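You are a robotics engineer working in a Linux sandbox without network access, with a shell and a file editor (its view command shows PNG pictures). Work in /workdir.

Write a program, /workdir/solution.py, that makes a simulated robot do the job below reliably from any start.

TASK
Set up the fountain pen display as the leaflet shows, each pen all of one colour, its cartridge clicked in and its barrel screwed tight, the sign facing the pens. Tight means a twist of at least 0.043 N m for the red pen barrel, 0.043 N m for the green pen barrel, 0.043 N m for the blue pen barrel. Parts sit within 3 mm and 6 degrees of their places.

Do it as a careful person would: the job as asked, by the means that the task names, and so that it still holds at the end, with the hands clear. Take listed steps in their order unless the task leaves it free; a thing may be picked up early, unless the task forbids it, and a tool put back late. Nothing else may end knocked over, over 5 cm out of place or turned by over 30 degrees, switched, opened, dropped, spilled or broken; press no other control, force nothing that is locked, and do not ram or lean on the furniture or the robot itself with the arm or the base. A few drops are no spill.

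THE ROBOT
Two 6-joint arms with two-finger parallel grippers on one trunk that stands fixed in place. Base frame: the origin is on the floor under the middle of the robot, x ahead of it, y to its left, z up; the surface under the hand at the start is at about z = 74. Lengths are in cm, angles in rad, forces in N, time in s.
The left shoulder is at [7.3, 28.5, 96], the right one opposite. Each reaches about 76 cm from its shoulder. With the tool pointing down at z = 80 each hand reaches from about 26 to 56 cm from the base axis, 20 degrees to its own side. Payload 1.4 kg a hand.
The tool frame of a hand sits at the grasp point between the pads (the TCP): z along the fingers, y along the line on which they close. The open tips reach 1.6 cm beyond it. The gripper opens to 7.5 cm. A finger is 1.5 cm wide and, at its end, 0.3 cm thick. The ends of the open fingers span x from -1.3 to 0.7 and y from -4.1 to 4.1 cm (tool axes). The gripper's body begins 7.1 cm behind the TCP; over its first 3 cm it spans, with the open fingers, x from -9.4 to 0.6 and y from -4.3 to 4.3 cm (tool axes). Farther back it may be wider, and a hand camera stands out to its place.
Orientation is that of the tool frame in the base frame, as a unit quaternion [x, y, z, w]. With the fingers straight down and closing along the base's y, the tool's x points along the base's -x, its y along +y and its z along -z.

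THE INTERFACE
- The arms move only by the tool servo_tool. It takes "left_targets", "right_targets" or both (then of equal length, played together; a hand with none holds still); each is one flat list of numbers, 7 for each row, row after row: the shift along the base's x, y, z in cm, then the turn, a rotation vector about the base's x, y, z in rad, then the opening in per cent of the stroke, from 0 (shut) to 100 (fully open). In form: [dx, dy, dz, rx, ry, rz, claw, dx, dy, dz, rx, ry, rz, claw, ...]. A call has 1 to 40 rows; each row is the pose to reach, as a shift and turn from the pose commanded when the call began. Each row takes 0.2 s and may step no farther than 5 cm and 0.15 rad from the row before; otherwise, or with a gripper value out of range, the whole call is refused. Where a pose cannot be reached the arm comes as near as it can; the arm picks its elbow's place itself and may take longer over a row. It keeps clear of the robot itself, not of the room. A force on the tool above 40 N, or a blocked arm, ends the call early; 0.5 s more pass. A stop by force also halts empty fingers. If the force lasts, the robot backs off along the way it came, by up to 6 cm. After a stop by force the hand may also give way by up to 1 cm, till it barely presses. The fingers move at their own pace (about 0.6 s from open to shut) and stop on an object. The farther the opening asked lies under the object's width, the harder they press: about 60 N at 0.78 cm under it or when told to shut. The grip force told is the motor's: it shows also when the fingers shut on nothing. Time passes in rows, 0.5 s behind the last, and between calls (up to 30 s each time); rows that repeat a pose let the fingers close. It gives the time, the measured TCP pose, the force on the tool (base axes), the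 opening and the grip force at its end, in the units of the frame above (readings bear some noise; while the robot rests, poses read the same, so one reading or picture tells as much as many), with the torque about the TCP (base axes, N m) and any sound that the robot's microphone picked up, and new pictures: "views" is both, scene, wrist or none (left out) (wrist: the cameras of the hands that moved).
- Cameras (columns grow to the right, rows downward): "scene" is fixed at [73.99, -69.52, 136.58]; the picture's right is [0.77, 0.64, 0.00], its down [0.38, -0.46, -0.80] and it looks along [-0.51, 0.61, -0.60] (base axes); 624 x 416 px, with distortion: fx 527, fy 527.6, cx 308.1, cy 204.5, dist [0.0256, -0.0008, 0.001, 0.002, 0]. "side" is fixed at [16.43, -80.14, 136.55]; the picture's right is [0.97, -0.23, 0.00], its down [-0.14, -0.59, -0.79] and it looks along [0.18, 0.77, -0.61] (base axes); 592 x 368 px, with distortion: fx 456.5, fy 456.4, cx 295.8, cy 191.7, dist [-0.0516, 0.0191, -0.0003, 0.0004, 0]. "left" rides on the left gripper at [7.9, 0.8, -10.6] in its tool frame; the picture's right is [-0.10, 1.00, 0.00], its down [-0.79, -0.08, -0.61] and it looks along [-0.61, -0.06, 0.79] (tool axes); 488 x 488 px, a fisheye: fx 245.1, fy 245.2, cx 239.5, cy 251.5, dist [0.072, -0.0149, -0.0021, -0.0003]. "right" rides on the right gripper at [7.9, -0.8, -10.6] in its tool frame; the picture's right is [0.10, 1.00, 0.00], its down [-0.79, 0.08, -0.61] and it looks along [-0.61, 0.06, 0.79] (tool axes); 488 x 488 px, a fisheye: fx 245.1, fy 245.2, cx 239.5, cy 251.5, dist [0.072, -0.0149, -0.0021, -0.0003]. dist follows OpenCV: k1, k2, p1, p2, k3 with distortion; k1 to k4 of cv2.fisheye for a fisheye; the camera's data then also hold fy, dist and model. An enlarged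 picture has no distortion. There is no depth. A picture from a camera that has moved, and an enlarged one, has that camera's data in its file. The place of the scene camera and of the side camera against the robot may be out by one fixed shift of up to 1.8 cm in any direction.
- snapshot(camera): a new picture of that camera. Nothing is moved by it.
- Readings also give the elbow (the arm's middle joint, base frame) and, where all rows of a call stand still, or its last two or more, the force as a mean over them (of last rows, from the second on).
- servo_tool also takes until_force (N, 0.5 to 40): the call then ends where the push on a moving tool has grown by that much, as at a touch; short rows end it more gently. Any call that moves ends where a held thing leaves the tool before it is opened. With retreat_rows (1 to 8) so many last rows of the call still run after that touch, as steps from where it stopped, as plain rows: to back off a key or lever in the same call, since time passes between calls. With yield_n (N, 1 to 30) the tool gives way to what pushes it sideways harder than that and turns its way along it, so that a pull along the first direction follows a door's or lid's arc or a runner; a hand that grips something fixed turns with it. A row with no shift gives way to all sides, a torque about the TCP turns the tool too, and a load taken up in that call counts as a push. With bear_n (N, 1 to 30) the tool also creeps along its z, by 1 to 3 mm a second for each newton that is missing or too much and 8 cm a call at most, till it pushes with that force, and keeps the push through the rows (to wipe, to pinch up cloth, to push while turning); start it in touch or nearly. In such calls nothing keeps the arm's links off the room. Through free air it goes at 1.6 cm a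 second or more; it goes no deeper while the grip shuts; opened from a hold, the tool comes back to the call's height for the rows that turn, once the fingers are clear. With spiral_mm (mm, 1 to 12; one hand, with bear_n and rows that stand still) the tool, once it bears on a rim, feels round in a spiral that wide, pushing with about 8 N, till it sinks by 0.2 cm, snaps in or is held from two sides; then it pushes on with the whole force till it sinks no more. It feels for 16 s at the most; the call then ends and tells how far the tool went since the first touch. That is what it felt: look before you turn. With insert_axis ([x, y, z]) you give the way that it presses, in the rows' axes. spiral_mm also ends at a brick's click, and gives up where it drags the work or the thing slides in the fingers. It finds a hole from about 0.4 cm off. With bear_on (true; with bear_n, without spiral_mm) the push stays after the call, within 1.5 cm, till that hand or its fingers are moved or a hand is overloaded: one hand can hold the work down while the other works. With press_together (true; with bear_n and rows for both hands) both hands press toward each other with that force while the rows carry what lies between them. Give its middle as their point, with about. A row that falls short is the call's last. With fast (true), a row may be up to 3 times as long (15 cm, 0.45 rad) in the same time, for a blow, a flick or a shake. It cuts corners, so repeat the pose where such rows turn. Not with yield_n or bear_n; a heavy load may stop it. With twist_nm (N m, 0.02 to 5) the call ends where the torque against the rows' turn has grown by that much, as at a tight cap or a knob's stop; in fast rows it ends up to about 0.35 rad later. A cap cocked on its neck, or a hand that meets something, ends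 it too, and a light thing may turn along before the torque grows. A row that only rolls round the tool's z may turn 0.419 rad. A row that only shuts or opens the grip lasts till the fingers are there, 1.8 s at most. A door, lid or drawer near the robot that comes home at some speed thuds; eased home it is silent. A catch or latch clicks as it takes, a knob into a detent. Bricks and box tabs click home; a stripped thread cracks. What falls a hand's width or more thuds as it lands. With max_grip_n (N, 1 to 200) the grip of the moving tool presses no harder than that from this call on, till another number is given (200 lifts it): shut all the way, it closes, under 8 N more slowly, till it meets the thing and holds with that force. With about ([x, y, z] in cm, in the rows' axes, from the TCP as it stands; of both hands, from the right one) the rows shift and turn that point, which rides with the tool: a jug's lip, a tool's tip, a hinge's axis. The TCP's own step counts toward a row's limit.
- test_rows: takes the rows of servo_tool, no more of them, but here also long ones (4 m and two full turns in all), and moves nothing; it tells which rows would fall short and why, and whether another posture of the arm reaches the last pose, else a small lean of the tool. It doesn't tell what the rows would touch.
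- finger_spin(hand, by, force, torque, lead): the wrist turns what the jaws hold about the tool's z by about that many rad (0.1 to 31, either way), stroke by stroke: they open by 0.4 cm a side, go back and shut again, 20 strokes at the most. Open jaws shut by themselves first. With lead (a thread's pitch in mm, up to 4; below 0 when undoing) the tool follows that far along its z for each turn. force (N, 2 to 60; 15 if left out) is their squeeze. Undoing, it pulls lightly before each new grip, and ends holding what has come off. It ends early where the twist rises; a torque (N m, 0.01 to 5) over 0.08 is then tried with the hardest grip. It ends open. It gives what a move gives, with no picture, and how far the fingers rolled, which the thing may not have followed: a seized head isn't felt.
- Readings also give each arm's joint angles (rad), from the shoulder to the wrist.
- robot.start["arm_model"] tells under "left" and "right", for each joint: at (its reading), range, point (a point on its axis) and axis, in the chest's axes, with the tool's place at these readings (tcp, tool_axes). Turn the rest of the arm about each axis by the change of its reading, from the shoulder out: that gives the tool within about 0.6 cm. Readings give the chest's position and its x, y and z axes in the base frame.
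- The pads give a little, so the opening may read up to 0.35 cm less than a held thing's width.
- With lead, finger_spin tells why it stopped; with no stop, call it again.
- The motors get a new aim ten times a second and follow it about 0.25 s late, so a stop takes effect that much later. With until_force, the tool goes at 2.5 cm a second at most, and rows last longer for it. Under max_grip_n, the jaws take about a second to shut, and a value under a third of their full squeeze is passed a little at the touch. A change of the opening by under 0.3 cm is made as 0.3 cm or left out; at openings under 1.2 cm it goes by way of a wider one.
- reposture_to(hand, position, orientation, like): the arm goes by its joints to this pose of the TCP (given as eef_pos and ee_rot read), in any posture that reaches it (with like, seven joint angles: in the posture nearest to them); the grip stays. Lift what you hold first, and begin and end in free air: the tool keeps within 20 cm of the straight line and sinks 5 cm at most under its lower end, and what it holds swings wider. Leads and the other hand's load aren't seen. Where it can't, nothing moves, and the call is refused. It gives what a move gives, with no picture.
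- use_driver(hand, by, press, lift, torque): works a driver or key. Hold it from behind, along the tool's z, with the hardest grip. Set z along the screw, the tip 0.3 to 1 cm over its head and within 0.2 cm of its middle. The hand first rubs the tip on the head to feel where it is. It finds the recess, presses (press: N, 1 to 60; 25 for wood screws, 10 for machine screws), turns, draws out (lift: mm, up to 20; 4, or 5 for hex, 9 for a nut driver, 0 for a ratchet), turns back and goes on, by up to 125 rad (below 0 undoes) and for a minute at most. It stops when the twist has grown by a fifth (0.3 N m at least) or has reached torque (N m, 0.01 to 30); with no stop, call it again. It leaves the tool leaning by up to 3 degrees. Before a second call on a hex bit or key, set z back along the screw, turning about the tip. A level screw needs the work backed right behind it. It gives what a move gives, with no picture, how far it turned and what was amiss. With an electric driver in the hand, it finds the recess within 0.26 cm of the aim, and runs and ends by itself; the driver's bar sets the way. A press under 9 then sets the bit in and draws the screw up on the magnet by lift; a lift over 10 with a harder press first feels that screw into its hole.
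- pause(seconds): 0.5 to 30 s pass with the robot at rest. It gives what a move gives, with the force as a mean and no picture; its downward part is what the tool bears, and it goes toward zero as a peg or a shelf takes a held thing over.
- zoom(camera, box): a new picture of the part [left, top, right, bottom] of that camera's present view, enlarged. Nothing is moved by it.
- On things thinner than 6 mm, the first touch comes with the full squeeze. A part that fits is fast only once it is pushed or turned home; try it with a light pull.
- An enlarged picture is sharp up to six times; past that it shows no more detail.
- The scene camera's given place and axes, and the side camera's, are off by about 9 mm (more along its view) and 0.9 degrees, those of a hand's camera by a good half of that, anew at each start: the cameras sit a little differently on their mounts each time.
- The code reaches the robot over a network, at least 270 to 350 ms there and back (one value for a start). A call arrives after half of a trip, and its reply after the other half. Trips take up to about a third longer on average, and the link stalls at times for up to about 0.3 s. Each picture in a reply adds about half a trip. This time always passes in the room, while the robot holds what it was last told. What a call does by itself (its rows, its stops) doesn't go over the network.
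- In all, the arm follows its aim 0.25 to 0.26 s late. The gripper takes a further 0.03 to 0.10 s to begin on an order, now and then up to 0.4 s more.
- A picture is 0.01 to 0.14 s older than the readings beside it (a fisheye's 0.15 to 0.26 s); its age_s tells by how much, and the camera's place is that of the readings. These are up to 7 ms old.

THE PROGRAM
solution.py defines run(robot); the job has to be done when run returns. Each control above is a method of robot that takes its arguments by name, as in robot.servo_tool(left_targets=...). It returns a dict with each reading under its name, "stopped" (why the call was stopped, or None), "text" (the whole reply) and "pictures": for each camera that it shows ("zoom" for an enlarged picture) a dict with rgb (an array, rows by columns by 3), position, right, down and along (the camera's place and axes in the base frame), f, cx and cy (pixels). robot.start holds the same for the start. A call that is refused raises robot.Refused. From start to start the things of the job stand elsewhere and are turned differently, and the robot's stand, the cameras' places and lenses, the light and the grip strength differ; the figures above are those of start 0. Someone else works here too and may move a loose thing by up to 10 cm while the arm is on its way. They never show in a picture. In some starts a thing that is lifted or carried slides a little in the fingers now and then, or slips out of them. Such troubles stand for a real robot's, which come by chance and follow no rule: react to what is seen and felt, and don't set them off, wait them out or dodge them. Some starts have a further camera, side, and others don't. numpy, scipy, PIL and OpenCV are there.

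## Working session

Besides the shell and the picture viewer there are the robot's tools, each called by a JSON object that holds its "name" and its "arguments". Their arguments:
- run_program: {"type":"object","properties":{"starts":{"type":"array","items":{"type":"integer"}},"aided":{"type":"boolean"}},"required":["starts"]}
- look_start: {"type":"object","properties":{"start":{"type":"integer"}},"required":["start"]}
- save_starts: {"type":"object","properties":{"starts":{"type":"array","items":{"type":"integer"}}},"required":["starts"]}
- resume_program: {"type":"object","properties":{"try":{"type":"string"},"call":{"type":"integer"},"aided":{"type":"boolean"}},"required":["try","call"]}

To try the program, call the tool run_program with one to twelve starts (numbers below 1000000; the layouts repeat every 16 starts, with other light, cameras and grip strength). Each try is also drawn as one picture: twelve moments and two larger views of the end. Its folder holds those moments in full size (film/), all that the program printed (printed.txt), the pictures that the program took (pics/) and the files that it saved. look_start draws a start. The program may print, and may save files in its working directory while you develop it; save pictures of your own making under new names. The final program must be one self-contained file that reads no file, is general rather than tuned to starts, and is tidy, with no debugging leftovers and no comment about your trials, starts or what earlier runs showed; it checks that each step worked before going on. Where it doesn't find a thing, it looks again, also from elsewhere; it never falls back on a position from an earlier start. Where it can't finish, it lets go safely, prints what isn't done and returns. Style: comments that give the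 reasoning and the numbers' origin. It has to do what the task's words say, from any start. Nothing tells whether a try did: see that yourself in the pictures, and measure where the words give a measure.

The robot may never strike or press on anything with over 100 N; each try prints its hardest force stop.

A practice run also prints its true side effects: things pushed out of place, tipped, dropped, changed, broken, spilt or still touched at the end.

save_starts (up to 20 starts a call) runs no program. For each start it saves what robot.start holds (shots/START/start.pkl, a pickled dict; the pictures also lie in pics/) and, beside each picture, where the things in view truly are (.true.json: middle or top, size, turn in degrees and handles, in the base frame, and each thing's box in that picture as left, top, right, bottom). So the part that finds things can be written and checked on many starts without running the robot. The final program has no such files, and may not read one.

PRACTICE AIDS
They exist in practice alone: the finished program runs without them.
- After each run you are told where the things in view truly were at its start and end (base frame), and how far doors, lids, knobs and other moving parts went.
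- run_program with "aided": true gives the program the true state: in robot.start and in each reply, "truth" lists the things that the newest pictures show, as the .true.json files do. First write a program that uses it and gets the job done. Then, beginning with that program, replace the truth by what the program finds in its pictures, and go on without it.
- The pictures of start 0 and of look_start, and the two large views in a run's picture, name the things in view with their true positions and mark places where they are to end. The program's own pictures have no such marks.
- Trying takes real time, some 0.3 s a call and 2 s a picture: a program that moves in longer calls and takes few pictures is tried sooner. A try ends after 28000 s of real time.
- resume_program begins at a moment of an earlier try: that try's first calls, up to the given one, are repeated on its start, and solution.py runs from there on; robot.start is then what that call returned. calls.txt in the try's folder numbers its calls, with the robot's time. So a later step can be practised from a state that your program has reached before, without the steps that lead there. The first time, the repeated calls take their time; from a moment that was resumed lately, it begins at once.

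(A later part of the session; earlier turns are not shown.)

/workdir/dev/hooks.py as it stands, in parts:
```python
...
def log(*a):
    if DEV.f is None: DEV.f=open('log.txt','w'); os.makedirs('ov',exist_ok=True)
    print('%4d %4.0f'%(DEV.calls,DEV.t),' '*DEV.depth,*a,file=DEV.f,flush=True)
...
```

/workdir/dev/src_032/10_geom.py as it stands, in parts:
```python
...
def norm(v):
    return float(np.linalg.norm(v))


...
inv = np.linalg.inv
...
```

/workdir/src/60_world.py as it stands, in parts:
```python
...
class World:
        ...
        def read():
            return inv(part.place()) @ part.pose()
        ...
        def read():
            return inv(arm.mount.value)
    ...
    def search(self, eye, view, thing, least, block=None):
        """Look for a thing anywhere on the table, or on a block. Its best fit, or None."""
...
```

View /workdir/runs/033_start156/film.png

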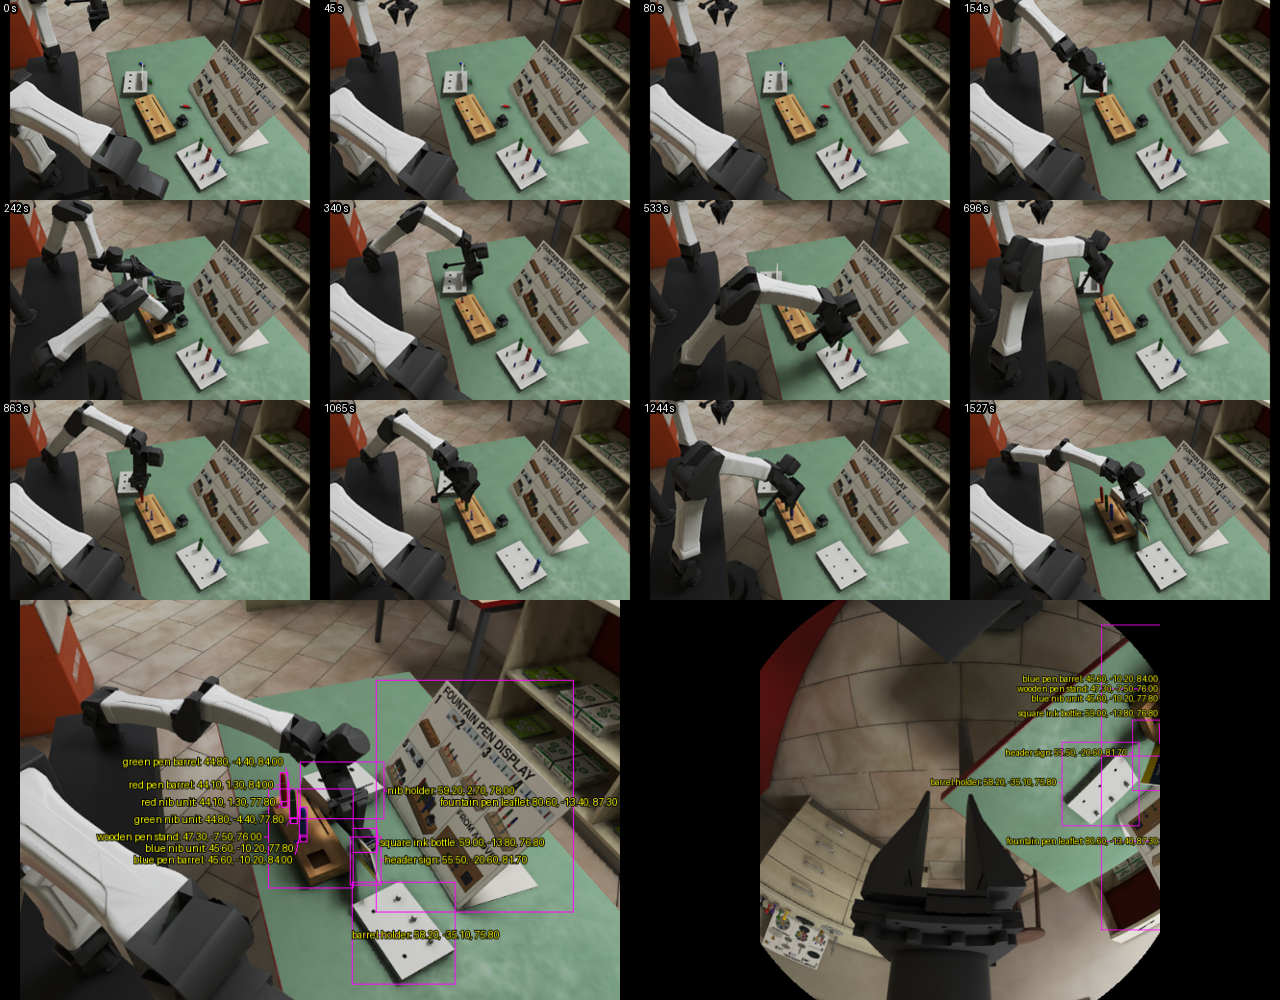

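```bash
cd /workdir && python - <<'EOF'
import glob,re
for f in sorted(glob.glob('runs/0[23]*/log.txt')):
    L=open(f).read().split('\n')
    for i,l in enumerate(L):
        if 'STOCK' in l and '!!' not in L[i-1]:
            print(f[5:-8], re.sub(r'\s+',' ',L[i-1])[:110],'|| next:',re.sub(r'\s+',' ',L[i+1])[:90])
print('--- lifts of the sign out of the holder')
for f in sorted(glob.glob('runs/0[23]*/log.txt')):
    L=[re.sub(r'\s+',' ',l) for l in open(f).read().split('\n')]
    for i,l in enumerate(L):
        if re.search(r'> pick \w+ sign',l):
            g=re.search(r'grip\(.*?\)',l)[0]
            for j in range(i,min(i+70,len(L))):
                if 'grip (0, 50)' in L[j]:
                    m=re.search(r'miss mm \[(.*?)\]',L[j+1])
                    nb=[x.split(' ',3)[3] for x in L[j+1:j+14] if 'nib holder' in x]
                    print(f[5:-8],g[5:-1],L[j].split('gap ')[1][:4],m and m[1],[re.sub(r' su.*| nib holder','',x) for x in nb][:3]); break
EOF
```

```text
030_start103  186 346 left 30 rows at [58. 4.1 88.9] miss mm [-8.8 2.8 15.9] q [ -6 -8 -63 108 -10 17] || next:  187 348 left 3 rows at [58.8 3.6 86.3] miss mm [-0.8 -1.7 -9.6] q [ -4 28 -21 11 -3 1]
030_start103  481 795 right 16 rows at [ 52.3 -34.4 88.8] miss mm [-16.2 -0.2 -8.1] q [ -9 -32 68 -20 -20 4] || next:  482 796 right 2 rows at [ 53.6 -34.7 90. ] miss mm [-3.2 -3.4 3.2] q [ -6 -18 23 -20 4 5]
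030_start98  708 1354 left 20 rows at [60. 13.9 93.1] miss mm [ 5.1 -2.1 16.2] q [ -1 -3 -50 35 0 -1] || next:  709 1355 left 2 rows at [59.6 14.3 90.6] miss mm [ 0.7 2.6 -9.2] q [ 4 15 9 -14 -4 -3]
032_start119  993 1774 right 3 rows at [58.9 3.9 90.3] miss mm [ -8.4 0.6 -17.3] q [ 11 -56 170 -99 12 1] || next:  994 1775 right 3 rows at [59.8 3.7 91.7] miss mm [ 1.3 -1.9 -3.3] q [ -6 20 -31 19 -8 8]
033_start151  679 1024 right 33 rows at [ 23. -51. 97.6] miss mm [ -0. -10.4 -14.5] q [-17 18 34 -66 7 -24] || next:  680 1025 right 2 rows at [ 22.6 -49.7 98.9] miss mm [-3.7 3.1 -1.1] q [-5 -9 17 3 -5 -8]
033_start156  697 1465 left 13 rows at [48.4 6.7 90.3] miss mm [-15.9 97.2 31.3] q [ 65 -81 -13 315 -236 39] || next:  698 1467 left 5 rows at [ 52.1 -12.8 85.7] miss mm [ 21.5 -97.7 -15.3] q [ -59 137 -65 -3
--- lifts of the sign out of the holder
026_start0 tilt 30 w 0.40 span 0.40 c 0.2 0.30 -2.1 1.4 -6.8 ['left sees 1.00/160']
026_start8 tilt 38 w 0.40 span 0.40 c 0.7 0.31 -3.6 0. -9.2 ['sees 1.00/137']
026_start9 tilt 20 w 0.40 span 0.65 c 1.5 0.32  -3.4 0.5 -10.2 ['left sees 0.99/212']
029_start33 tilt 59 w 0.40 span 0.40 c 1.6 0.31  -1.7 1.6 -12.2 ['left sees 1.00/135', 'left sees 0.98/54']
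029_start34 tilt 38 w 0.40 span 0.40 c 0.4 0.30  0.4 -2.2 -0.5 ['left sees 1.00/144']
029_start35 tilt 30 w 0.40 span 0.40 c 0.2 0.30 -3.3 0.1 -4.4 ['left sees 0.95/209']
029_start38 tilt 68 w 0.40 span 0.65 c 4.5 0.32  -1.5 0.5 -13.6 ['left MISSES 0.30/99']
029_start39 tilt 45 w 0.40 span 1.06 c 4.9 0.45 -11.6 0.4 -23.  ['MISSES 0.22/145']
029_start41 tilt 20 w 0.40 span 0.65 c 1.5 0.32  -3.4 0.2 -10.3 ['left sees 0.96/209']
029_start44 tilt 30 w 0.40 span 0.40 c 0.2 0.32 -1.4 0.7 -7.6 ['left sees 0.99/209']
029_start47 tilt 20 w 0.40 span 0.65 c 2.4 0.33 0.4 0.4 3.1 ['left sees 1.00/131']
030_start100 tilt 30 w 0.40 span 0.40 c 0.2 0.30 -3.4 1.6 -6.5 ['left sees 0.99/170']
030_start101 tilt 38 w 0.40 span 0.40 c 0.7 0.31 -1.5 -0.6 -5.7 ['left sees 1.00/137']
030_start102 tilt 68 w 0.40 span 0.65 c 4.5 0.32  -4.2 0.1 -15.  ['left MISSES 0.37/94']
030_start103 tilt 38 w 0.40 span 1.06 c 4.6 0.60  -2.1 0.4 -12.2 ['left MISSES 0.20/118']
030_start104 tilt 38 w 0.40 span 0.40 c 0.7 0.30 -3. -1.3 -8.  ['left sees 1.00/139']
030_start105 tilt 20 w 0.40 span 0.65 c 1.5 0.32  -3.4 0.8 -10.4 ['left sees 0.98/212', 'left sees 0.97/19']
030_start106 tilt 10 w 0.40 span 0.40 c 0.0 0.32 -2.4 0.5 -7.5 ['left sees 0.94/211', 'scene sees 1.00/130']
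030_start106 tilt 30 w 0.40 span 0.40 c 1.0 0.32 -2.3 -0.6 -8.8 ['right sees 1.00/25', 'right sees 1.00/24', 'right sees 1.00/23']
030_start107 tilt 38 w 0.40 span 0.65 c 2.8 0.34  -3.4 0.2 -11.  ['left sees 0.97/124']
030_start109 tilt -0 w 0.40 span 0.40 c 1.0 0.30 -0.8 0.4 -9.  ['left sees 1.00/170', 'left sees 0.96/208', 'left sees 0.96/208']
030_start111 tilt 20 w 0.40 span 0.65 c 2.4 0.32 -0.2 -0.4 4.5 ['left sees 1.00/132']
030_start96 tilt 30 w 0.40 span 0.40 c 0.2 0.29 -2.4 0.8 -8.1 ['left sees 0.97/180', 'scene sees 1.00/18']
030_start98 tilt 30 w 0.40 span 0.40 c 0.2 0.30  -3.4 0.4 -10.2 ['left sees 1.00/182']
031_start112 tilt 20 w 0.40 span 0.40 c 0.0 0.31 -2.2 -0.4 -7.8 ['left sees 1.00/191', 'scene sees 1.00/83', 'side sees 0.99/106']
031_start113 tilt 59 w 0.40 span 0.40 c 1.6 0.33  -3.6 0.4 -10.2 ['left sees 1.00/136', 'scene MISSES 0.46/140', 'side MISSES 0.46/24']
031_start113 tilt 38 w 0.40 span 0.65 c 2.2 0.33  -3.6 0.4 -10.2 ['left sees 1.00/136', 'scene MISSES 0.46/140', 'side MISSES 0.46/24']
031_start114 tilt 38 w 0.40 span 0.40 c 0.7 0.30 -2.2 0.8 -6.8 ['left sees 1.00/128', 'scene sees 1.00/145', 'side sees 0.98/125']
031_start115 tilt 30 w 0.40 span 0.40 c 0.2 0.30 -2.4 1.2 -4.  ['left sees 0.98/198', 'scene sees 0.99/69', 'side sees 0.99/128']
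031_start116 tilt 30 w 0.40 span 0.40 c 0.2 0.30 -3. 2.2 -6.1 ['left sees 1.00/151', 'scene sees 0.99/155', 'side sees 0.98/143']
031_start116 tilt 59 w 0.40 span 0.40 c 2.4 0.00 None ['> track', 'scene sees 1.00/258']
031_start116 tilt 38 w 0.40 span 0.85 c 3.7 0.30 -4.3 1.6 -9.5 []
031_start118 tilt 78 w 0.40 span 1.06 c 6.9 0.40 -1.4 1.1 -9.1 ['left MISSES 0.63/45', 'scene MISSES 0.38/97', 'side MISSES 0.34/176']
031_start120 tilt 38 w 0.40 span 0.40 c 0.7 0.31 -1.6 0.8 -8.5 ['left sees 1.00/139', 'scene sees 0.91/43', 'side sees 0.99/159']
031_start124 tilt 38 w 0.40 span 0.40 c 0.4 0.32 -2.8 0.9 -8.3 ['left sees 0.98/158', 'scene sees 0.99/146', 'side sees 0.92/98']
031_start125 tilt -15 w 0.40 span 0.65 c 3.1 0.30 -1.9 2. -8.  ['left MISSES 0.49/165', 'scene MISSES 0.30/79', 'side MISSES 0.60/27']
031_start126 tilt 30 w 0.40 span 0.65 c 1.7 0.32 -3. 1.2 -7.9 ['left sees 1.00/167', 'scene sees 1.00/126', 'side sees 1.00/167']
031_start127 tilt 38 w 0.40 span 0.40 c 0.7 0.32 -0.5 -0.1 -2.3 ['left sees 1.00/141', 'scene sees 0.96/98', 'side sees 1.00/43']
032_start114 tilt 30 w 0.40 span 0.40 c 0.2 0.30 1.3 0.7 3.7 ['left sees 1.00/160', 'scene sees 1.00/144', 'side sees 0.98/117']
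032_start116 tilt 30 w 0.40 span 0.40 c 0.2 0.30 -3.3 2.1 -6.5 ['left sees 1.00/151', 'scene sees 1.00/157', 'side sees 0.98/143']
032_start118 tilt 78 w 0.40 span 1.06 c 6.9 0.43  -2. 2.5 -12.5 ['left MISSES 0.54/43', 'scene MISSES 0.31/87', 'side MISSES 0.17/168']
032_start118 tilt 30 w 0.40 span 0.40 c 0.2 0.30 -2.8 -0.3 -8.6 ['right sees 1.00/92', 'scene sees 1.00/80']
032_start124 tilt 30 w 0.40 span 0.40 c 0.2 0.30 -1.5 0.4 -6.7 ['left sees 0.99/164', 'scene sees 0.99/174', 'side sees 0.96/125']
032_start126 tilt 30 w 0.40 span 0.65 c 1.7 0.32 -1.1 0.9 -2.8 ['left sees 1.00/163', 'scene sees 1.00/121', 'side sees 0.99/161']
032_start129 tilt 59 w 0.40 span 0.40 c 1.6 0.32 -0. 0.2 -7.5 ['left sees 1.00/135', 'scene sees 0.97/115', 'side sees 0.97/46']
032_start130 tilt 30 w 0.40 span 0.65 c 2.5 0.31 -1.4 -0.1 -8.1 ['left sees 1.00/133', 'scene sees 0.97/144', 'side sees 0.97/114']
032_start134 tilt 38 w 0.40 span 1.06 c 4.6 0.69  -3. 0.3 -13.4 ['left MISSES 0.21/120', 'scene MISSES 0.29/121', 'side MISSES 0.36/172']
032_start135 tilt 38 w 0.40 span 1.06 c 4.6 0.74 -2.2 -0.5 -3.3 ['left sees 0.93/94', 'scene MISSES 0.29/102', 'side MISSES 0.27/171']
032_start140 tilt 30 w 0.40 span 0.40 c 0.2 0.30 -2.5 1.3 -7.2 ['left sees 0.99/178', 'scene sees 0.98/165', 'side sees 0.95/140']
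032_start142 tilt 30 w 0.40 span 0.65 c 1.7 0.31 -0.8 0. -1.  ['left sees 1.00/132', 'scene sees 1.00/122', 'side sees 0.98/114']
033_start145 tilt 45 w 0.40 span 0.65 c 2.5 0.32  -2.3 -0.1 -10.4 ['left sees 1.00/123', 'scene sees 0.86/189', 'side MISSES 0.58/117']
033_start146 tilt 30 w 0.40 span 0.40 c 0.2 0.32  -3.4 0.6 -10.1 ['left sees 0.97/196', 'scene sees 0.97/131', 'side sees 0.99/127']
033_start147 tilt 30 w 0.40 span 0.40 c 0.2 0.30 -2.2 0.1 -3.9 ['left sees 0.98/184', 'scene sees 0.96/126', 'side sees 0.99/131']
033_start148 tilt 30 w 0.40 span 0.40 c 0.2 0.31 -2.8 1.3 -7.3 ['left sees 1.00/172', 'scene sees 0.98/117', 'side sees 0.99/158']
033_start149 tilt 45 w 0.40 span 0.40 c 0.7 0.32 -3.3 -0.6 -8.  ['left sees 1.00/141', 'scene sees 0.99/141', 'side sees 0.96/82']
033_start150 tilt 78 w 0.40 span 1.06 c 6.9 0.65  -0.8 2.6 -11.1 ['left MISSES 0.63/31', 'scene MISSES 0.04/105', 'side MISSES 0.02/170']
033_start151 tilt 38 w 0.40 span 1.06 c 4.6 0.70 -0.7 2.5 -8.4 ['left MISSES 0.32/83', 'scene MISSES 0.06/30', 'MISSES 0.16/197']
033_start152 tilt 38 w 0.40 span 0.40 c 0.7 0.30 -2.6 0.5 -9.2 ['left sees 1.00/138', 'scene sees 0.96/49', 'side sees 0.99/169']
033_start155 tilt 38 w 0.40 span 0.65 c 2.8 0.32  -3.1 0. -10.  ['left sees 1.00/131', 'scene sees 0.99/109', 'side sees 0.96/128']
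033_start156 tilt 30 w 0.40 span 0.40 c 0.2 0.31  0.7 0.9 -21.7 ['left MISSES 0.07/204', 'scene MISSES 0.31/176', 'side MISSES 0.20/137']
033_start157 tilt -15 w 0.40 span 0.65 c 2.5 0.30 -1.5 0.4 -6.8 ['left sees 1.00/162', 'scene MISSES 0.63/65', 'side sees 0.84/141']
033_start158 tilt 30 w 0.40 span 0.65 c 1.7 0.30 -1. 0.2 -3.1 ['left sees 1.00/168', 'scene MISSES 0.66/77', 'side MISSES 0.48/157']
```

```bash
cd /workdir && cat > solution.py <<'EOF'
import numpy as np
def run(robot):
    def go(rows, **k):
        r = robot.servo_tool(left_targets=[float(v) for row in rows for v in row], **k)
        print(r["left_eef_pos"], r["stopped"], [l for l in r["text"].split("\n") if "short" in l or "commanded" in l])
        return r
    print(robot.start["left_eef_pos"])
    go([(0, 2*k, 0.5*k, 0, 0, 0, 100) for k in range(1, 16)])
    go([(2*k, 0, 0, 0, 0, 0, 100) for k in range(1, 21)])
    go([(0, 0, 0, 0, 0, 0, 100)]*2)
    go([(-2*k, 0, 0, 0, 0, 0, 100) for k in range(1, 11)])
    r = go([(0, 0, 0, 0, 0, 0, 100)]*2)
    for _ in range(2):
        r = robot.reposture_to(hand="left", position=list(r["left_eef_pos"]), orientation=list(r["left_ee_rot"]))
        print("reposture", r["left_eef_pos"], r["stopped"], r["time_s"])
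        r = go([(0, 0, 0, 0, 0, 0, 100)]*2)
EOF
grep -n "def fit_outline" -A42 src/30_vision.py | head -60; grep -n "def likely_poses" -A6 src/30_vision.py; grep -n "def carried" -A8 src/10_geom.py; ls dev/*.py | tr '\n' ' '
```

```text
259:def fit_outline(view, outline, prior, spread, guess=None, reach_cm=None, hidden=None):
260-    """Move a thing's pose in the camera's frame till its outline lies on the picture's edges.
261-
262-    outline(eye) gives the edges seen from a point of the thing's frame. The pose is expected at
263-    `prior` with covariance `spread`. hidden(points, eye) tells which samples other things cover.
264-    """
265-    T = prior if guess is None else guess
266-    # A seventh unknown lets the whole outline swell, as blur and exposure make it do.
267-    stiffness = np.diag(np.r_[np.zeros(6), 1 / 0.4 ** 2])
268-    stiffness[:6, :6] = inv(spread + 1e-10 * np.eye(6))
269-    reach, swell = None, 0.0
270-    while True:
271-        eye = inv(T)[:3, 3]
272-        edges = outline(eye)
273-        P = apply(T, edges[:, :3])
274-        uv = view.pixels(P)
275-        seen = view.shows(uv) & (P[:, 2] > 1)
276-        if hidden and seen.any():
277-            seen[seen] = ~hidden(edges[seen, :3], eye)
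278-        if seen.sum() < 8:
279-            return Fit(T)
280-        edges, uv, per_cm = edges[seen], uv[seen], view.f[0] / np.median(np.linalg.norm(P[seen], axis=1))
281-        tangent, outward = (view.pixels(apply(T, edges[:, :3] + 0.01 * edges[:, k:k + 3])) - uv for k in (3, 6))
282-        normal = unit(np.c_[-tangent[:, 1], tangent[:, 0]])
283-        normal *= np.where((normal * outward).sum(axis=1) < 0, -1, 1)[:, None]
284-        finest = max(2.5, 0.05 * per_cm)
285-        if reach is None:
286-            J = pixel_slopes(view, T, edges[:, :3], normal)[1]
287-            likely = 2.5 * math.sqrt(np.percentile(((J @ spread) * J).sum(axis=1), 80))
288-            reach = max(min(likely, (reach_cm or 1.2) * per_cm, 70), 1.6 * finest)
289-        offsets, strengths = find_edges(view, uv, normal, edges[:, 9:12], reach)
290-        strengths *= view.shows(uv[:, None] + offsets[..., None] * normal[:, None])
291-        row = np.arange(len(uv))
292-        for part in (0.5, 0.28, 0.18):
293-            scale = part * reach
294-            now, J = pixel_slopes(view, T, edges[:, :3], normal)
295-            J = np.c_[J, np.ones(len(J))]
296-            miss = offsets - ((now - uv) * normal).sum(axis=1)[:, None] - swell
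297-            trust = np.minimum(strengths / 0.15, 1) / (1 + (miss / (1.5 * scale)) ** 2) ** 2
298-            best = trust.argmax(axis=1)
299-            miss, trust = miss[row, best], trust[row, best]
300-            # Neighbouring samples share their errors, so each counts for a quarter.
301-            w = 0.25 * trust * edges[:, 12] / scale ** 2
235:def likely_poses(view, outline, T, spread, hidden=None):
236-    """Of thousands of poses drawn around T, the few at which the outline lies best on changes of colour."""
237-    eye = inv(T)[:3, 3]
238-    edges = outline(eye)
239-    if hidden:
240-        edges = edges[~hidden(edges[:, :3], eye)]
241-    edges = edges[::1 + len(edges) // 120]
117:def carried(T, spread):
118-    """The covariance of a frame's step, as a step of a thing that is fixed at T in that frame."""
119-    back = T[:3, :3].T
120-    carry = np.kron(np.eye(2), back)
121-    carry[:3, 3:] = back @ np.cross(T[:3, 3], np.eye(3))
122-    return carry @ spread @ carry.T
123-
124-
125-class Boxes:
dev/an1.py dev/an10.py dev/an11.py dev/an12.py dev/an13.py dev/an14.py dev/an15.py dev/an16.py dev/an17.py dev/an18.py dev/an2.py dev/an21.py dev/an22.py dev/an3.py dev/an4.py dev/an5.py dev/an6.py dev/an7.py dev/an8.py dev/an9.py dev/b1.py dev/b2.py dev/b3.py dev/b4.py dev/b5.py dev/b6.py dev/base.py dev/cmp.py dev/cp.py dev/crop.py dev/draw.py dev/e1.py dev/e2.py dev/e3.py dev/e4.py dev/e40.py dev/e41.py dev/e5.py dev/e6.py dev/ed.py dev/edge.py dev/feas.py dev/hooks.py dev/kin.py dev/kin0.py dev/lay.py dev/lib.py dev/m1.py dev/m2.py dev/m3.py dev/mont.py dev/names.py dev/ov.py dev/pecks.py dev/rect.py dev/sh1.py dev/sh2.py dev/st0.py dev/t1.py dev/t2.py dev/t20.py dev/t3.py dev/t4.py dev/t5.py dev/t6.py dev/t7.py dev/t8.py dev/t9.py dev/truth.py dev/xarm.py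 dev/zat.py 
```

{"name": "run_program", "arguments": {"starts": [156]}}

```text
start 156: the program ran to its end; ended at 13 s after 9 calls; force stops 0; side effects: none; picture: runs/034_start156/film.png
truly, at the start (base frame, cm): wooden pen stand middle [47.3, -7.5, 76.0], turned -83.0 degrees; red nib unit middle [64.7, -4.9, 74.7], turned -121.0 degrees; green nib unit middle [52.9, 17.9, 74.7], turned -3.0 degrees; blue nib unit middle [51.8, 35.3, 74.7], turned 30.0 degrees; header sign middle [48.0, 16.4, 80.6], turned -106.0 degrees; square ink bottle middle [59.0, -13.8, 76.8], turned -165.0 degrees; red ink cartridge middle [56.3, -40.8, 76.9], turned -79.0 degrees; red pen barrel middle [61.2, -34.6, 80.2], turned -79.0 degrees; green ink cartridge middle [54.3, -30.6, 76.9], turned -79.0 degrees; green pen barrel middle [60.2, -29.5, 80.2], turned -79.0 degrees; blue ink cartridge middle [55.3, -35.7, 76.9], turned -79.0 degrees; blue pen barrel middle [62.2, -39.7, 80.2], turned -79.0 degrees; nib holder middle [44.4, 17.4, 75.9], turned -106.0 degrees; barrel holder middle [58.3, -35.1, 75.8], turned -79.0 degrees
truly, at the end (base frame, cm): wooden pen stand middle [47.3, -7.5, 76.0], turned -83.0 degrees; red nib unit middle [64.7, -4.9, 74.7], turned -121.0 degrees; green nib unit middle [52.9, 17.9, 74.7], turned -3.0 degrees; blue nib unit middle [51.8, 35.3, 74.7], turned 30.0 degrees; header sign middle [48.0, 16.4, 80.6], turned -106.0 degrees; square ink bottle middle [59.0, -13.8, 76.8], turned -165.0 degrees; red ink cartridge middle [56.3, -40.8, 76.9], turned -79.0 degrees; red pen barrel middle [61.2, -34.6, 80.2], turned -79.0 degrees; green ink cartridge middle [54.3, -30.6, 76.9], turned -79.0 degrees; green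 pen barrel middle [60.2, -29.5, 80.2], turned -79.0 degrees; blue ink cartridge middle [55.3, -35.7, 76.9], turned -79.0 degrees; blue pen barrel middle [62.2, -39.7, 80.2], turned -79.0 degrees; barrel holder middle [58.3, -35.1, 75.8], turned -79.0 degrees
[28.88, 42.11, 99.98]
[28.79, 51.93, 102.36] None ['left hand out of reach, approached as far as the arm can: row 6 (row 6: joint 4 at its end (1 is at the shoulder); short by 2.2 cm and 0.0 rad)']
[29.48, 52.14, 102.29] None ['left hand out of reach, approached as far as the arm can: row 1 (row 1: joint 4 at its end (1 is at the shoulder); short by 1.0 cm and 0.0 rad)']
[29.47, 52.15, 102.28] None []
[9.88, 52.21, 102.13] None []
[9.85, 52.22, 102.12] None []
reposture [9.86, 52.24, 102.12] None 9.3
[9.86, 52.24, 102.12] None []
reposture [9.86, 52.24, 102.12] None 11.6
[9.86, 52.23, 102.12] None []
```

```bash
cd /workdir && python - <<'EOF'
import glob,re
n=0
for f in sorted(glob.glob('runs/0[23]*/log.txt')):
    if '033_start156' in f: continue
    L=[re.sub(r'\s+',' ',l) for l in open(f).read().split('\n')]
    for i,l in enumerate(L):
        if '!!' in l and 'short' in l:
            nx=[re.sub(r' q \[.*| at \[.*?\]','',x.split(' ',3)[3]) for x in L[i+1:i+25] if 'rows at' in x or 'TROUBLE' in x or 'STOCK' in x or ' grip (' in x][:3]
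            n+=1
            if n<45: print(f[5:-8],l.split(' ')[1],re.sub(r'.*arm can: |the arm is |\(1 is at the shoulder\)','',l)[:110],'||',nx)
print(n)
EOF
grep -n "short" runs/033_start156/log.txt | head -3 | cut -c1-420
```

```text
023_start0 85  85 179 !! test_rows None right hand would fall short: row 1, 2, 3 (row 1: the arm would meet the robot's body || []
023_start10 65  65 128 !! test_rows None right hand would fall short: row 1, 2, 3 (row 1: joint 6 at its end ; short by 20.9  || ['left 7 rows miss mm [-1.3 -0.6 4. ]', 'right 40 rows miss mm [ 0.6 1.3 -0.2]', 'right 8 rows miss mm [ 0.3 -1.1 2.9]']
023_start10 184  184 340 !! test_rows None right hand would fall short: row 1, 2, 3 (row 1: joint 6 at its end ; short by 19.8 || ['left 11 rows miss mm [1.9 0.4 3.4]', 'right 27 rows miss mm [ 2.2 -2. 0.7]']
023_start5 65  65 134 !! test_rows None right hand would fall short: row 1, 2, 3 (row 1: joint 4 at its end ; short by 41.4  || ['left 6 rows miss mm [0.6 0.6 0.3]', 'left 8 rows miss mm [-0.7 -2.2 2.7]', 'right 37 rows miss mm [-0.5 -0.2 3.3]']
023_start5 68  68 138 !! test_rows None right hand would fall short: row 1, 2, 3 (row 1: joint 4 at its end ; short by 43.8  || ['left 8 rows miss mm [-0.7 -2.2 2.7]', 'right 37 rows miss mm [-0.5 -0.2 3.3]', 'right 9 rows miss mm [-0.3 -1.1 1.2]']
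023_start5 121  121 240 !! test_rows None right hand would fall short: row 1, 2, 3 (row 1: joint 4 at its end ; short by 42.8 || ['left 5 rows miss mm [ 1.7 -2.4 0.6]', 'right 37 rows miss mm [ 2.4 -1.4 -0.5]', 'right 10 rows miss mm [ 0. -0.4 3.4]']
023_start9 56  56 122 !! test_rows None right hand would fall short: row 1, 2, 3 (row 1: joint 4 at its end ; short by 45.7  || ['left 6 rows miss mm [ 1.1 -1. -0.3]', 'right 30 rows miss mm [ 1.3 -1.2 -1.6]', 'right 10 rows miss mm [-1. -1. 1.]']
026_start0 196  196 361 !! test_rows None right hand would fall short: row 21, 22, 23, 24, 25, 26, 27, 28, 29, 30, 31, 32, 33 || ['left 14 rows miss mm [0.2 0. 0.5]', 'left 9 rows miss mm [-0.9 -1.5 -3. ]', 'right 29 rows miss mm [1.8 0.1 0.2]']
026_start0 199  199 366 !! test_rows None right hand would fall short: row 31, 32, 33, 34 (row 31: joint 4 at its end ; short || ['left 9 rows miss mm [-0.9 -1.5 -3. ]', 'right 29 rows miss mm [1.8 0.1 0.2]', 'right 7 rows miss mm [-1.1 -1.2 -1.2]']
026_start10 129  129 232 !! test_rows None right hand would fall short: row 20, 21, 22, 23, 24, 25, 26, 27, 28, 29, 30, 31, 32 || ['left 14 rows miss mm [-0.5 -0.3 0.7]', 'left 5 rows miss mm [-1.2 -0.9 5. ]', 'left 16 rows miss mm [ 0.7 -0.1 -2. ]']
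026_start10 132  132 238 !! test_rows None right hand would fall short: row 27, 28, 29, 30, 31, 32, 33, 34, 35, 36 (row 27: jo || ['left 5 rows miss mm [-1.2 -0.9 5. ]', 'left 16 rows miss mm [ 0.7 -0.1 -2. ]', 'right 38 rows miss mm [ 0.1 -0.8 0.5]']
026_start10 135  135 241 !! test_rows None right hand would fall short: row 23, 24, 25, 26, 27, 28 (row 23: joint 6 at its end || ['left 16 rows miss mm [ 0.7 -0.1 -2. ]', 'right 38 rows miss mm [ 0.1 -0.8 0.5]', 'right 9 rows miss mm [-1.3 -2.5 2.1]']
026_start10 206  206 364 !! test_rows None right hand would fall short: row 18, 19, 20, 21, 22 (row 18: joint 6 at its end ; s || ['left 8 rows miss mm [0.5 0.8 1.1]', 'right 26 rows miss mm [ 0.4 -0.2 1.4]', 'right 9 rows miss mm [-1.7 -3.5 -1.8]']
026_start4 205  205 364 !! test_rows None right hand would fall short: row 10, 11, 12, 13, 14, 15, 16, 17, 18, 19, 20, 21, 22 || ['left 9 rows miss mm [ 1.4 0.9 -2.5]', 'right 33 rows miss mm [-0.7 0.4 2.1]', 'TROUBLE the right arm cannot reach along its way']
026_start4 222  222 405 !! test_rows None right hand would fall short: row 21, 22, 23, 24, 25, 26, 27, 28, 29, 30, 31, 32, 33 || ['left 9 rows miss mm [ 1.4 -0. -1.6]', 'right 29 rows miss mm [0.7 0.2 0.9]', 'right 9 rows miss mm [-1. -1.7 -2. ]']
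026_start5 122  122 247 !! test_rows None right hand would fall short: row 15, 16, 17, 18, 19, 20, 21 (row 15: joint 6 at its || ['left 8 rows miss mm [0.9 0.9 1.5]', 'right 34 rows miss mm [ 0.8 -2.3 1.2]', 'right 8 rows miss mm [0.2 1.2 2. ]']
026_start5 470  470 848 !! test_rows None right hand would fall short: row 20, 21, 22, 23, 24, 25, 26, 27, 28, 29, 30, 31, 32 || ['left 29 rows miss mm [-0.2 -2.3 -1. ]', 'right 14 rows miss mm [-2.1 -1.9 -0.1]', 'right 10 rows miss mm [-0.2 1.4 2.2]']
026_start8 174  174 324 !! test_rows None right hand would fall short: row 21, 22, 23, 24, 25, 26, 27, 28, 29 (row 21: joint  || ['left 15 rows miss mm [-0.6 -1.6 -0.4]', 'left 5 rows miss mm [-0.8 0.1 4.8]', 'left 4 rows miss mm [ 0.6 0.1 -1.5]']
026_start8 177  177 329 !! test_rows None right hand would fall short: row 24, 25, 26, 27, 28, 29, 30, 31, 32 (row 24: joint  || ['left 5 rows miss mm [-0.8 0.1 4.8]', 'left 4 rows miss mm [ 0.6 0.1 -1.5]', 'left 27 rows miss mm [-0.4 -1.5 1.3]']
026_start8 180  180 332 !! test_rows None right hand would fall short: row 25, 26, 27, 28, 29, 30, 31, 32, 33, 34, 35, 36, 37 || ['left 4 rows miss mm [ 0.6 0.1 -1.5]', 'left 27 rows miss mm [-0.4 -1.5 1.3]', 'right 13 rows miss mm [-1.4 -0.7 0.1]']
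026_start8 183  183 335 !! test_rows None right hand would fall short: row 25, 26, 27, 28, 29, 30, 31, 32 (row 25: joint 6 at || ['left 27 rows miss mm [-0.4 -1.5 1.3]', 'right 13 rows miss mm [-1.4 -0.7 0.1]', 'right 8 rows miss mm [-0.7 -0.2 -0.2]']
028_start30 98 row 5 (row 5: the arm would meet the robot's body; short by 0.7 cm and 0.105 rad) || ['TROUBLE the right arm did not get there: no room', 'TROUBLE the right arm did not get there: no room', 'TROUBLE the right arm did not get there: no room']
028_start30 100 row 1 (row 1: the arm would meet the robot's body; short by 0.9 cm and 0.017 rad) || ['TROUBLE the right arm did not get there: no room', 'TROUBLE the right arm did not get there: no room', 'TROUBLE the right arm did not get there: no room']
028_start30 102 row 2 (row 2: the arm would meet the robot's body; short by 0.4 cm and 0.0 rad) || ['TROUBLE the right arm did not get there: no room', 'TROUBLE the right arm did not get there: no room', 'right 11 rows miss mm [-0.7 0.7 5. ]']
028_start30 104 row 3 (row 3: the arm would meet the robot's body; short by 0.6 cm and 0.0 rad) || ['TROUBLE the right arm did not get there: no room', 'right 11 rows miss mm [-0.7 0.7 5. ]', 'left 10 rows miss mm [-0.1 -0.9 -3.1]']
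029_start34 690 row 1 (row 1: the arm can't take that pose from this posture; short by 0.0 cm and 0.07 rad) || ['TROUBLE the left arm did not get there: no room', 'left 10 rows miss mm [ -9. 8.3 -32. ]', 'left 11 rows miss mm [ -8.9 6.8 -29.2]']
029_start34 723 row 1 (row 1: the arm can't take that pose from this posture; short by 0.0 cm and 0.07 rad) || ['TROUBLE the left arm did not get there: no room', 'left 10 rows miss mm [ -8.5 9.8 -27.9]', 'left 6 rows miss mm [ -7.2 8.1 -28.3]']
029_start34 791 row 1 (row 1: the arm can't take that pose from this posture; short by 0.0 cm and 0.052 rad) || ['TROUBLE the left arm did not get there: no room', 'left 10 rows miss mm [ -6. 10.3 -32.4]', 'left 11 rows miss mm [ -3.6 6.9 -21.1]']
029_start39 350 row 1 (row 1: stretched; short by 0.0 cm and 0.052 rad) || ['TROUBLE the right arm did not get there: no room', 'right 11 rows miss mm [-10.5 -0. -34.5]', 'right 31 rows miss mm [ -7.9 0.8 -22.3]']
030_start98 768 row 1 (row 1: the arm can't take that pose from this posture; short by 0.0 cm and 0.052 rad) || ['left grip (2.95,) -> gap 2.92 force 0.0', 'left 23 rows miss mm [-0.3 0.4 -1.9]', 'left grip (0, 20) -> gap 1.54 force 17.0']
031_start127 584 row 1 (row 1: the arm can't take that pose from this posture; short by 0.0 cm and 0.052 rad) || ['left grip (2.95,) -> gap 2.90 force 0.1', 'left 21 rows miss mm [0.1 0.9 0.6]', 'left grip (0, 20) -> gap 1.50 force 16.0']
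032_start114 594 row 1 (row 1: the arm can't take that pose from this posture; short by 0.0 cm and 0.052 rad) || ['left grip (2.95,) -> gap 2.93 force 0.0', 'left 19 rows miss mm [ 0.3 -0.2 0.3]', 'left grip (0, 20) -> gap 1.52 force 16.5']
032_start119 454 row 1 (row 1: the arm can't take that pose from this posture; short by 0.0 cm and 0.052 rad) || ['right grip (2.01,) -> gap 1.99 force 0.0', 'right 7 rows miss mm [ -1.8 -0.9 -14.1]', 'right 22 rows miss mm [ -3.2 -2.4 -13.5]']
033_start146 518 row 1 (row 1: the arm can't take that pose from this posture; short by 0.0 cm and 0.052 rad) || ['left grip (2.95,) -> gap 2.92 force 0.0', 'left 19 rows miss mm [-0.4 -0.5 0.3]', 'left grip (0, 20) -> gap 1.53 force 16.2']
34
1639: 705 1472       !! servo_tool None left hand out of reach, approached as far as the arm can: row 3 (row 3: the arm is stretched; short by 1.4 cm and 0.052 rad)
1644: 707 1474      TEST left hand would fall short: row 1, 2, 3, 4, 5, 6, 7, 8, 9 (row 1: the arm is stretched; short by 17.0 cm and 0.559 rad; no clear posture reaches the last pose from here)
1650: 709 1476      TEST left hand would fall short: row 1, 2, 3, 4, 5, 6, 7, 8, 9 (row 1: the arm is stretched; short by 17.0 cm and 0.559 rad; no clear posture reaches the last pose from here)
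```

```bash
cd /workdir && f=runs/033_start151/log.txt; n=$(grep -n "was blocked" $f | head -1 | cut -d: -f1); dev/F 033_start151 $((n-22)) $((n+150)) | grep -v "sees\|> track\|> close_in" | cut -c1-120 | head -90
```

```text
 356 578 right 7 rows at [64.6 4.5 83.8] miss mm [-0.8 0.4 -0.9]
 356 578 > probe right red cartridge
 357 580 right 4 rows at [64.5 4.5 83.2] miss mm [-1 -0.6 -6.1]
 360 580 height -0.78 [-0.04 -0.03 0.12]
 360 580 > press_in right red cartridge
 360 580 > push_home right red cartridge
 361 583 right 4 rows at [64.6 4.4 83.2] miss mm [-0.6 -0.5 -1.2]
 362 584 right 2 rows at [64.6 4.5 83.1] miss mm [-0.7 0.7 -1.3]
 363 586 right 2 rows at [64.4 4.5 82.9] miss mm [-1.1 -0.2 -2.2]
 364 587 right 2 rows at [64.4 4.5 82.7] miss mm [-0.5 0 -1.9]
 365 588 right 2 rows at [64.3 4.5 82.4] miss mm [-0.9 0.1 -2.2]
 366 590 right 2 rows at [64.2 4.4 82.1] miss mm [-1.4 -0.5 -3.1]
 367 591 !! servo_tool stopped in row 2 (right hand): the arm was blocked; the commanded pose is now the measured one he
 367 591 STOCK right
 367 591 TROUBLE the right arm did not get there: stopped in row 2 (right hand): the arm was blocked; the commanded pose
 367 591 > recover red cartridge 1
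 367 591 > free_hands red cartridge
 367 591 > back_off right
 369 594 right grip (1.79,) -> gap 1.81 force 0.1
 371 598 right 11 rows at [64 4.1 86.1] miss mm [-7.7 -3 -23.1]
 374 598 > go_and_see left [65.6 5.15 81.88]
 375 607 right 33 rows at [22.9 -50.4 98] miss mm [-1.5 -3.7 -9.9]
 376 613 left 26 rows at [62.7 5.5 87.9] miss mm [-1.1 2.3 2.4]
 377 613 > recognise left <sol.View object at 0x7fa9ee9a6b70> stand
 378 613 > install red cartridge
 378 613 > reach_for left red cartridge grip(tilt 45 w 0.70 span 0.70 c 0.7) 2.20
 379 615 left 4 rows at [64.7 5.3 89] miss mm [-0.6 -2.2 -1.6]
 381 618 left 8 rows at [65 5.5 85.9] miss mm [2 -0.6 2.6]
 383 621 left 5 rows at [64.9 5.5 83.7] miss mm [1.3 -0.5 2.1]
 383 621 > shut_on left red cartridge grip(tilt 45 w 0.70 span 0.70 c 0.7)
 384 623 left grip (0, 25) -> gap 0.59 force 25.9
 384 623 > settle left red cartridge
 384 623 > probe left red cartridge
 385 625 left 4 rows at [64.9 5.6 83.2] miss mm [-0.6 0.4 -1.3]
 388 625 height -0.87 [-0.14 0.1 0.03]
 388 625 > press_in left red cartridge
 388 625 > push_home left red cartridge
 389 628 left 4 rows at [64.8 5.6 83.2] miss mm [0.2 0.3 -0.7]
 390 630 left 4 rows at [65 5.5 83.3] miss mm [1.3 -0.7 1.2]
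 390 630 > let_go left
 391 631 left grip (1.9899999999999998,) -> gap 2.00 force 0.0
 391 631 > rise left red cartridge
 392 634 left 7 rows at [64.7 5.6 85.4] miss mm [-2.2 1.1 -14.2]
 392 634 > inspect left red cartridge
 395 634 OFF red cartridge aside 0.02 height -0.02 + -0.00 lean 0.2
 395 634 CHECKPOINT 4 395
 395 634 > persist green cartridge
 395 634 > install green cartridge
 395 634 > fetch green cartridge
 395 634 > pick right green cartridge grip(tilt 45 w 0.70 span 0.70 c 0.7) 2.20
 395 634 > reach_for right green cartridge grip(tilt 45 w 0.70 span 0.70 c 0.7) 2.20
 396 642 left 29 rows at [23.2 49.9 99.1] miss mm [2.2 -1.1 0.5]
 397 646 right 17 rows at [49.3 -27.2 84.6] miss mm [0.8 5.5 3.5]
 399 649 right 8 rows at [49.6 -27.1 81] miss mm [3.6 6.6 2.5]
 400 649 right MISSES barrel holder 0.74/124
 401 652 right 8 rows at [49.6 -27.4 80.9] miss mm [3.4 3.7 1]
 403 655 right 8 rows at [49.4 -27.6 80.8] miss mm [1.5 2.1 0.3]
 405 658 right 8 rows at [49.3 -27.8 80.8] miss mm [0.6 0.4 0.7]
 407 661 right 5 rows at [49.4 -27.7 78.7] miss mm [1.6 0.7 0.3]
 407 661 > shut_on right green cartridge grip(tilt 45 w 0.70 span 0.70 c 0.7)
 408 663 right grip (0, 25) -> gap 0.59 force 25.5
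 409 666 right 10 rows at [48.8 -27.9 82.4] miss mm [-3.3 -1.2 -5.5]
 410 666 right MISSES barrel holder 0.72/68
 410 666 > set_in right green cartridge
 411 673 right 22 rows at [58.5 3.6 86.3] miss mm [-7.6 -2.7 -3.2]
 415 673 > land right green cartridge
 416 678 right 7 rows at [59.1 3.4 85] miss mm [-1.1 -3.6 3.6]
 420 682 right 7 rows at [59 3.4 84.8] miss mm [-2.1 -4.1 2.5]
 424 686 right 7 rows at [59.1 3.6 85.9] miss mm [-1.2 -1.4 13.4]
 424 686 TROUBLE something is in the way of the right hand
 424 686 > recover green cartridge 1
 424 686 > free_hands green cartridge
 424 686 > back_off right
 427 690 right 10 rows at [58.5 3.5 89.6] miss mm [-6 -1 -12.8]
```

```bash
cd /workdir && cat > dev/an23.py <<'EOF'
import glob,re,sys,numpy as np,collections
D=collections.defaultdict(list);P=collections.defaultdict(list)
for f in sorted(sum([glob.glob('runs/%s*/log.txt'%r) for r in sys.argv[1:]],[])):
    L=[re.sub(r'\s+',' ',l) for l in open(f).read().split('\n')]
    n={'left':0,'right':0}
    for i,l in enumerate(L):
        m=re.search(r'STOCK (\w+)',l)
        if m: n[m[1]]+=1
        m=re.search(r'(left|right) (\d+) rows at \[(.*?)\] miss mm \[(.*?)\] q \[(.*?)\]',l)
        if m:
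            miss=np.array(m[4].split(),float);q=np.array(m[5].split(),float)
            k=min(n[m[1]],7); k=(k+1)//2
            if int(m[2])>14 and '> stir' not in L[i-1] and 'scrub' not in L[i-1] and 'grip' not in L[i-1] and 'miss mm' not in L[i-1]: P[k].append(np.r_[np.linalg.norm(miss),np.abs(q).max()])
            if '> close_in' in L[i-1] or '> land' in L[i-1]: D[k].append(np.r_[np.linalg.norm(miss),np.abs(q).max()])
for name,X in(('travel',P),('come_down',D)):
    for k in sorted(X): a=np.array(X[k]); print(name,'stops<=%d'%(2*k),len(a),'median',np.median(a,0).round(1),'90%',np.percentile(a,90,axis=0).round(1))
EOF
python dev/an23.py 031 032 033
cat > solution.py <<'EOF'
import numpy as np
from scipy.spatial.transform import Rotation as R
def run(robot):
    P=[np.array(robot.start["right_eef_pos"]),R.from_quat(robot.start["right_ee_rot"])]
    def show(tag,r):
        print(tag,'t',r['time_s'],'meas-cmd mm',(10*(r["right_eef_pos"]-P[0])).round(1),'mrad',(1e3*(R.from_quat(r["right_ee_rot"])*P[1].inv()).as_rotvec()).round(0),r["stopped"],[l for l in r["text"].split("\n") if "short" in l or "commanded" in l]); return r
    def go(p,rot,n=20,**k):
        d,w=np.array(p)-P[0],(rot*P[1].inv()).as_rotvec()
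        r=robot.servo_tool(right_targets=[float(v) for i in range(1,n+1) for v in (*d*i/n,*w*i/n,100)],**k)
        P[:]=np.array(p,float),rot
        return show('go %s'%(p,),r)
    def rep(r):
        return show('rep',robot.reposture_to(hand="right",position=[float(v) for v in P[0]],orientation=[float(v) for v in P[1].as_quat()]))
    down=R.from_quat([0,1,0,0]); tilt=R.from_rotvec([0,-0.7,0])*down
    A,B=(33,-30,96),(62,-20,97)
    go(A,down); go(B,tilt); r=go(A,down); r=go(B,tilt)
    rep(r); go(B,tilt,2); r=go(A,down); r=go(B,tilt); r=go(A,down)
    robot.servo_tool(right_targets=[1,1,1,0.05,0,0,100,2,2,2,0.1,0,0,100])
    r=go(A,down,2); r=rep(r); go(A,down,2); go(B,tilt); go(A,down)
    robot.servo_tool(right_targets=[0.3,0.3,0.3,0.02,0,0,100])
    r=go(A,down,2); r=rep(r); go(A,down,2); go(B,tilt); go(A,down)
EOF
```

```text
travel stops<=0 793 median [ 2.8 10. ] 90% [ 5.4 18.8]
travel stops<=2 238 median [ 5.6 54. ] 90% [  14.  1807.8]
travel stops<=4 134 median [  5.7 711. ] 90% [  15.1 2300.9]
travel stops<=6 53 median [   5.4 1153. ] 90% [  13.4 2433.4]
travel stops<=8 25 median [   6. 1426.] 90% [  10.7 2504. ]
come_down stops<=0 1014 median [2.6 9. ] 90% [ 5.3 17. ]
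come_down stops<=2 220 median [ 3.3 12. ] 90% [ 6.8 34.1]
come_down stops<=4 93 median [3.4 9. ] 90% [ 6.5 19.6]
come_down stops<=6 44 median [ 3.4 12. ] 90% [ 5.8 22.7]
come_down stops<=8 17 median [ 2.4 10. ] 90% [ 6.  14.4]
```

{"name": "run_program", "arguments": {"starts": [156]}}

```text
start 156: the program ran to its end; ended at 65 s after 21 calls; force stops 0; side effects: none; picture: runs/035_start156/film.png
truly, at the start (base frame, cm): wooden pen stand middle [47.3, -7.5, 76.0], turned -83.0 degrees; red nib unit middle [64.7, -4.9, 74.7], turned -121.0 degrees; green nib unit middle [52.9, 17.9, 74.7], turned -3.0 degrees; blue nib unit middle [51.8, 35.3, 74.7], turned 30.0 degrees; header sign middle [48.0, 16.4, 80.6], turned -106.0 degrees; square ink bottle middle [59.0, -13.8, 76.8], turned -165.0 degrees; red ink cartridge middle [56.3, -40.8, 76.9], turned -79.0 degrees; red pen barrel middle [61.2, -34.6, 80.2], turned -79.0 degrees; green ink cartridge middle [54.3, -30.6, 76.9], turned -79.0 degrees; green pen barrel middle [60.2, -29.5, 80.2], turned -79.0 degrees; blue ink cartridge middle [55.3, -35.7, 76.9], turned -79.0 degrees; blue pen barrel middle [62.2, -39.7, 80.2], turned -79.0 degrees; nib holder middle [44.4, 17.4, 75.9], turned -106.0 degrees; barrel holder middle [58.3, -35.1, 75.8], turned -79.0 degrees
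truly, at the end (base frame, cm): wooden pen stand middle [47.3, -7.5, 76.0], turned -83.0 degrees; red nib unit middle [64.7, -4.9, 74.7], turned -121.0 degrees; green nib unit middle [52.9, 17.9, 74.7], turned -3.0 degrees; blue nib unit middle [51.8, 35.3, 74.7], turned 30.0 degrees; header sign middle [48.0, 16.4, 80.6], turned -106.0 degrees; square ink bottle middle [59.0, -13.8, 76.8], turned -165.0 degrees; red ink cartridge middle [56.3, -40.8, 76.9], turned -79.0 degrees; red pen barrel middle [61.2, -34.6, 80.2], turned -79.0 degrees; green ink cartridge middle [54.3, -30.6, 76.9], turned -79.0 degrees; green pen barrel middle [60.2, -29.5, 80.2], turned -79.0 degrees; blue ink cartridge middle [55.3, -35.7, 76.9], turned -79.0 degrees; blue pen barrel middle [62.2, -39.7, 80.2], turned -79.0 degrees; barrel holder middle [58.3, -35.1, 75.8], turned -79.0 degrees; nib holder middle [44.4, 17.4, 75.9], turned -106.0 degrees
go (33, -30, 96) t 4.7 meas-cmd mm [-3.6 -0.1  0.5] mrad [6. 2. 0.] None []
go (62, -20, 97) t 9.6 meas-cmd mm [-2.4 -2.8  2.3] mrad [1. 4. 4.] None []
go (33, -30, 96) t 14.5 meas-cmd mm [ 2.6  1.9 -2.3] mrad [-4. -6.  0.] None []
go (62, -20, 97) t 19.3 meas-cmd mm [-5.3 -2.5  2.2] mrad [ 1. 12.  4.] None []
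rep t 20.4 meas-cmd mm [-3.4 -1.8  2.7] mrad [-1.  7.  2.] None []
go (62, -20, 97) t 21.6 meas-cmd mm [-3.4 -1.7  2.8] mrad [-1.  7.  2.] None []
go (33, -30, 96) t 26.5 meas-cmd mm [ 3.2  2.4 -1.6] mrad [-4. -4. -4.] None []
go (62, -20, 97) t 31.3 meas-cmd mm [-5.8 -2.2  1.8] mrad [-2. 10.  6.] None []
go (33, -30, 96) t 36.1 meas-cmd mm [ 3.8  1.1 -0.7] mrad [-2. -2. -4.] None []
go (33, -30, 96) t 38.6 meas-cmd mm [19.3 18.4 21. ] mrad [90. -8.  4.] None []
rep t 39.8 meas-cmd mm [ 0.9  2.6 -1.1] mrad [6. 8. 2.] None []
go (33, -30, 96) t 41.0 meas-cmd mm [ 0.6  2.6 -1.1] mrad [ 8. 10.  0.] None []
go (62, -20, 97) t 46.0 meas-cmd mm [-3.1 -3.1  1.7] mrad [2. 7. 5.] None []
go (33, -30, 96) t 50.8 meas-cmd mm [ 4.2 -0.4 -1.8] mrad [-4. -2. -4.] None []
go (33, -30, 96) t 53.1 meas-cmd mm [2.  2.8 0.8] mrad [10.  8. -2.] None []
rep t 54.2 meas-cmd mm [ 1.7  1.3 -0.9] mrad [ 2.  6. -4.] None []
go (33, -30, 96) t 55.4 meas-cmd mm [ 1.6  1.2 -1. ] mrad [ 4.  6. -4.] None []
go (62, -20, 97) t 60.2 meas-cmd mm [-4.1 -2.6  3.6] mrad [-1.  8.  4.] None []
go (33, -30, 96) t 65.1 meas-cmd mm [ 3.7  0.6 -1.5] mrad [-6. -4. -4.] None []
```

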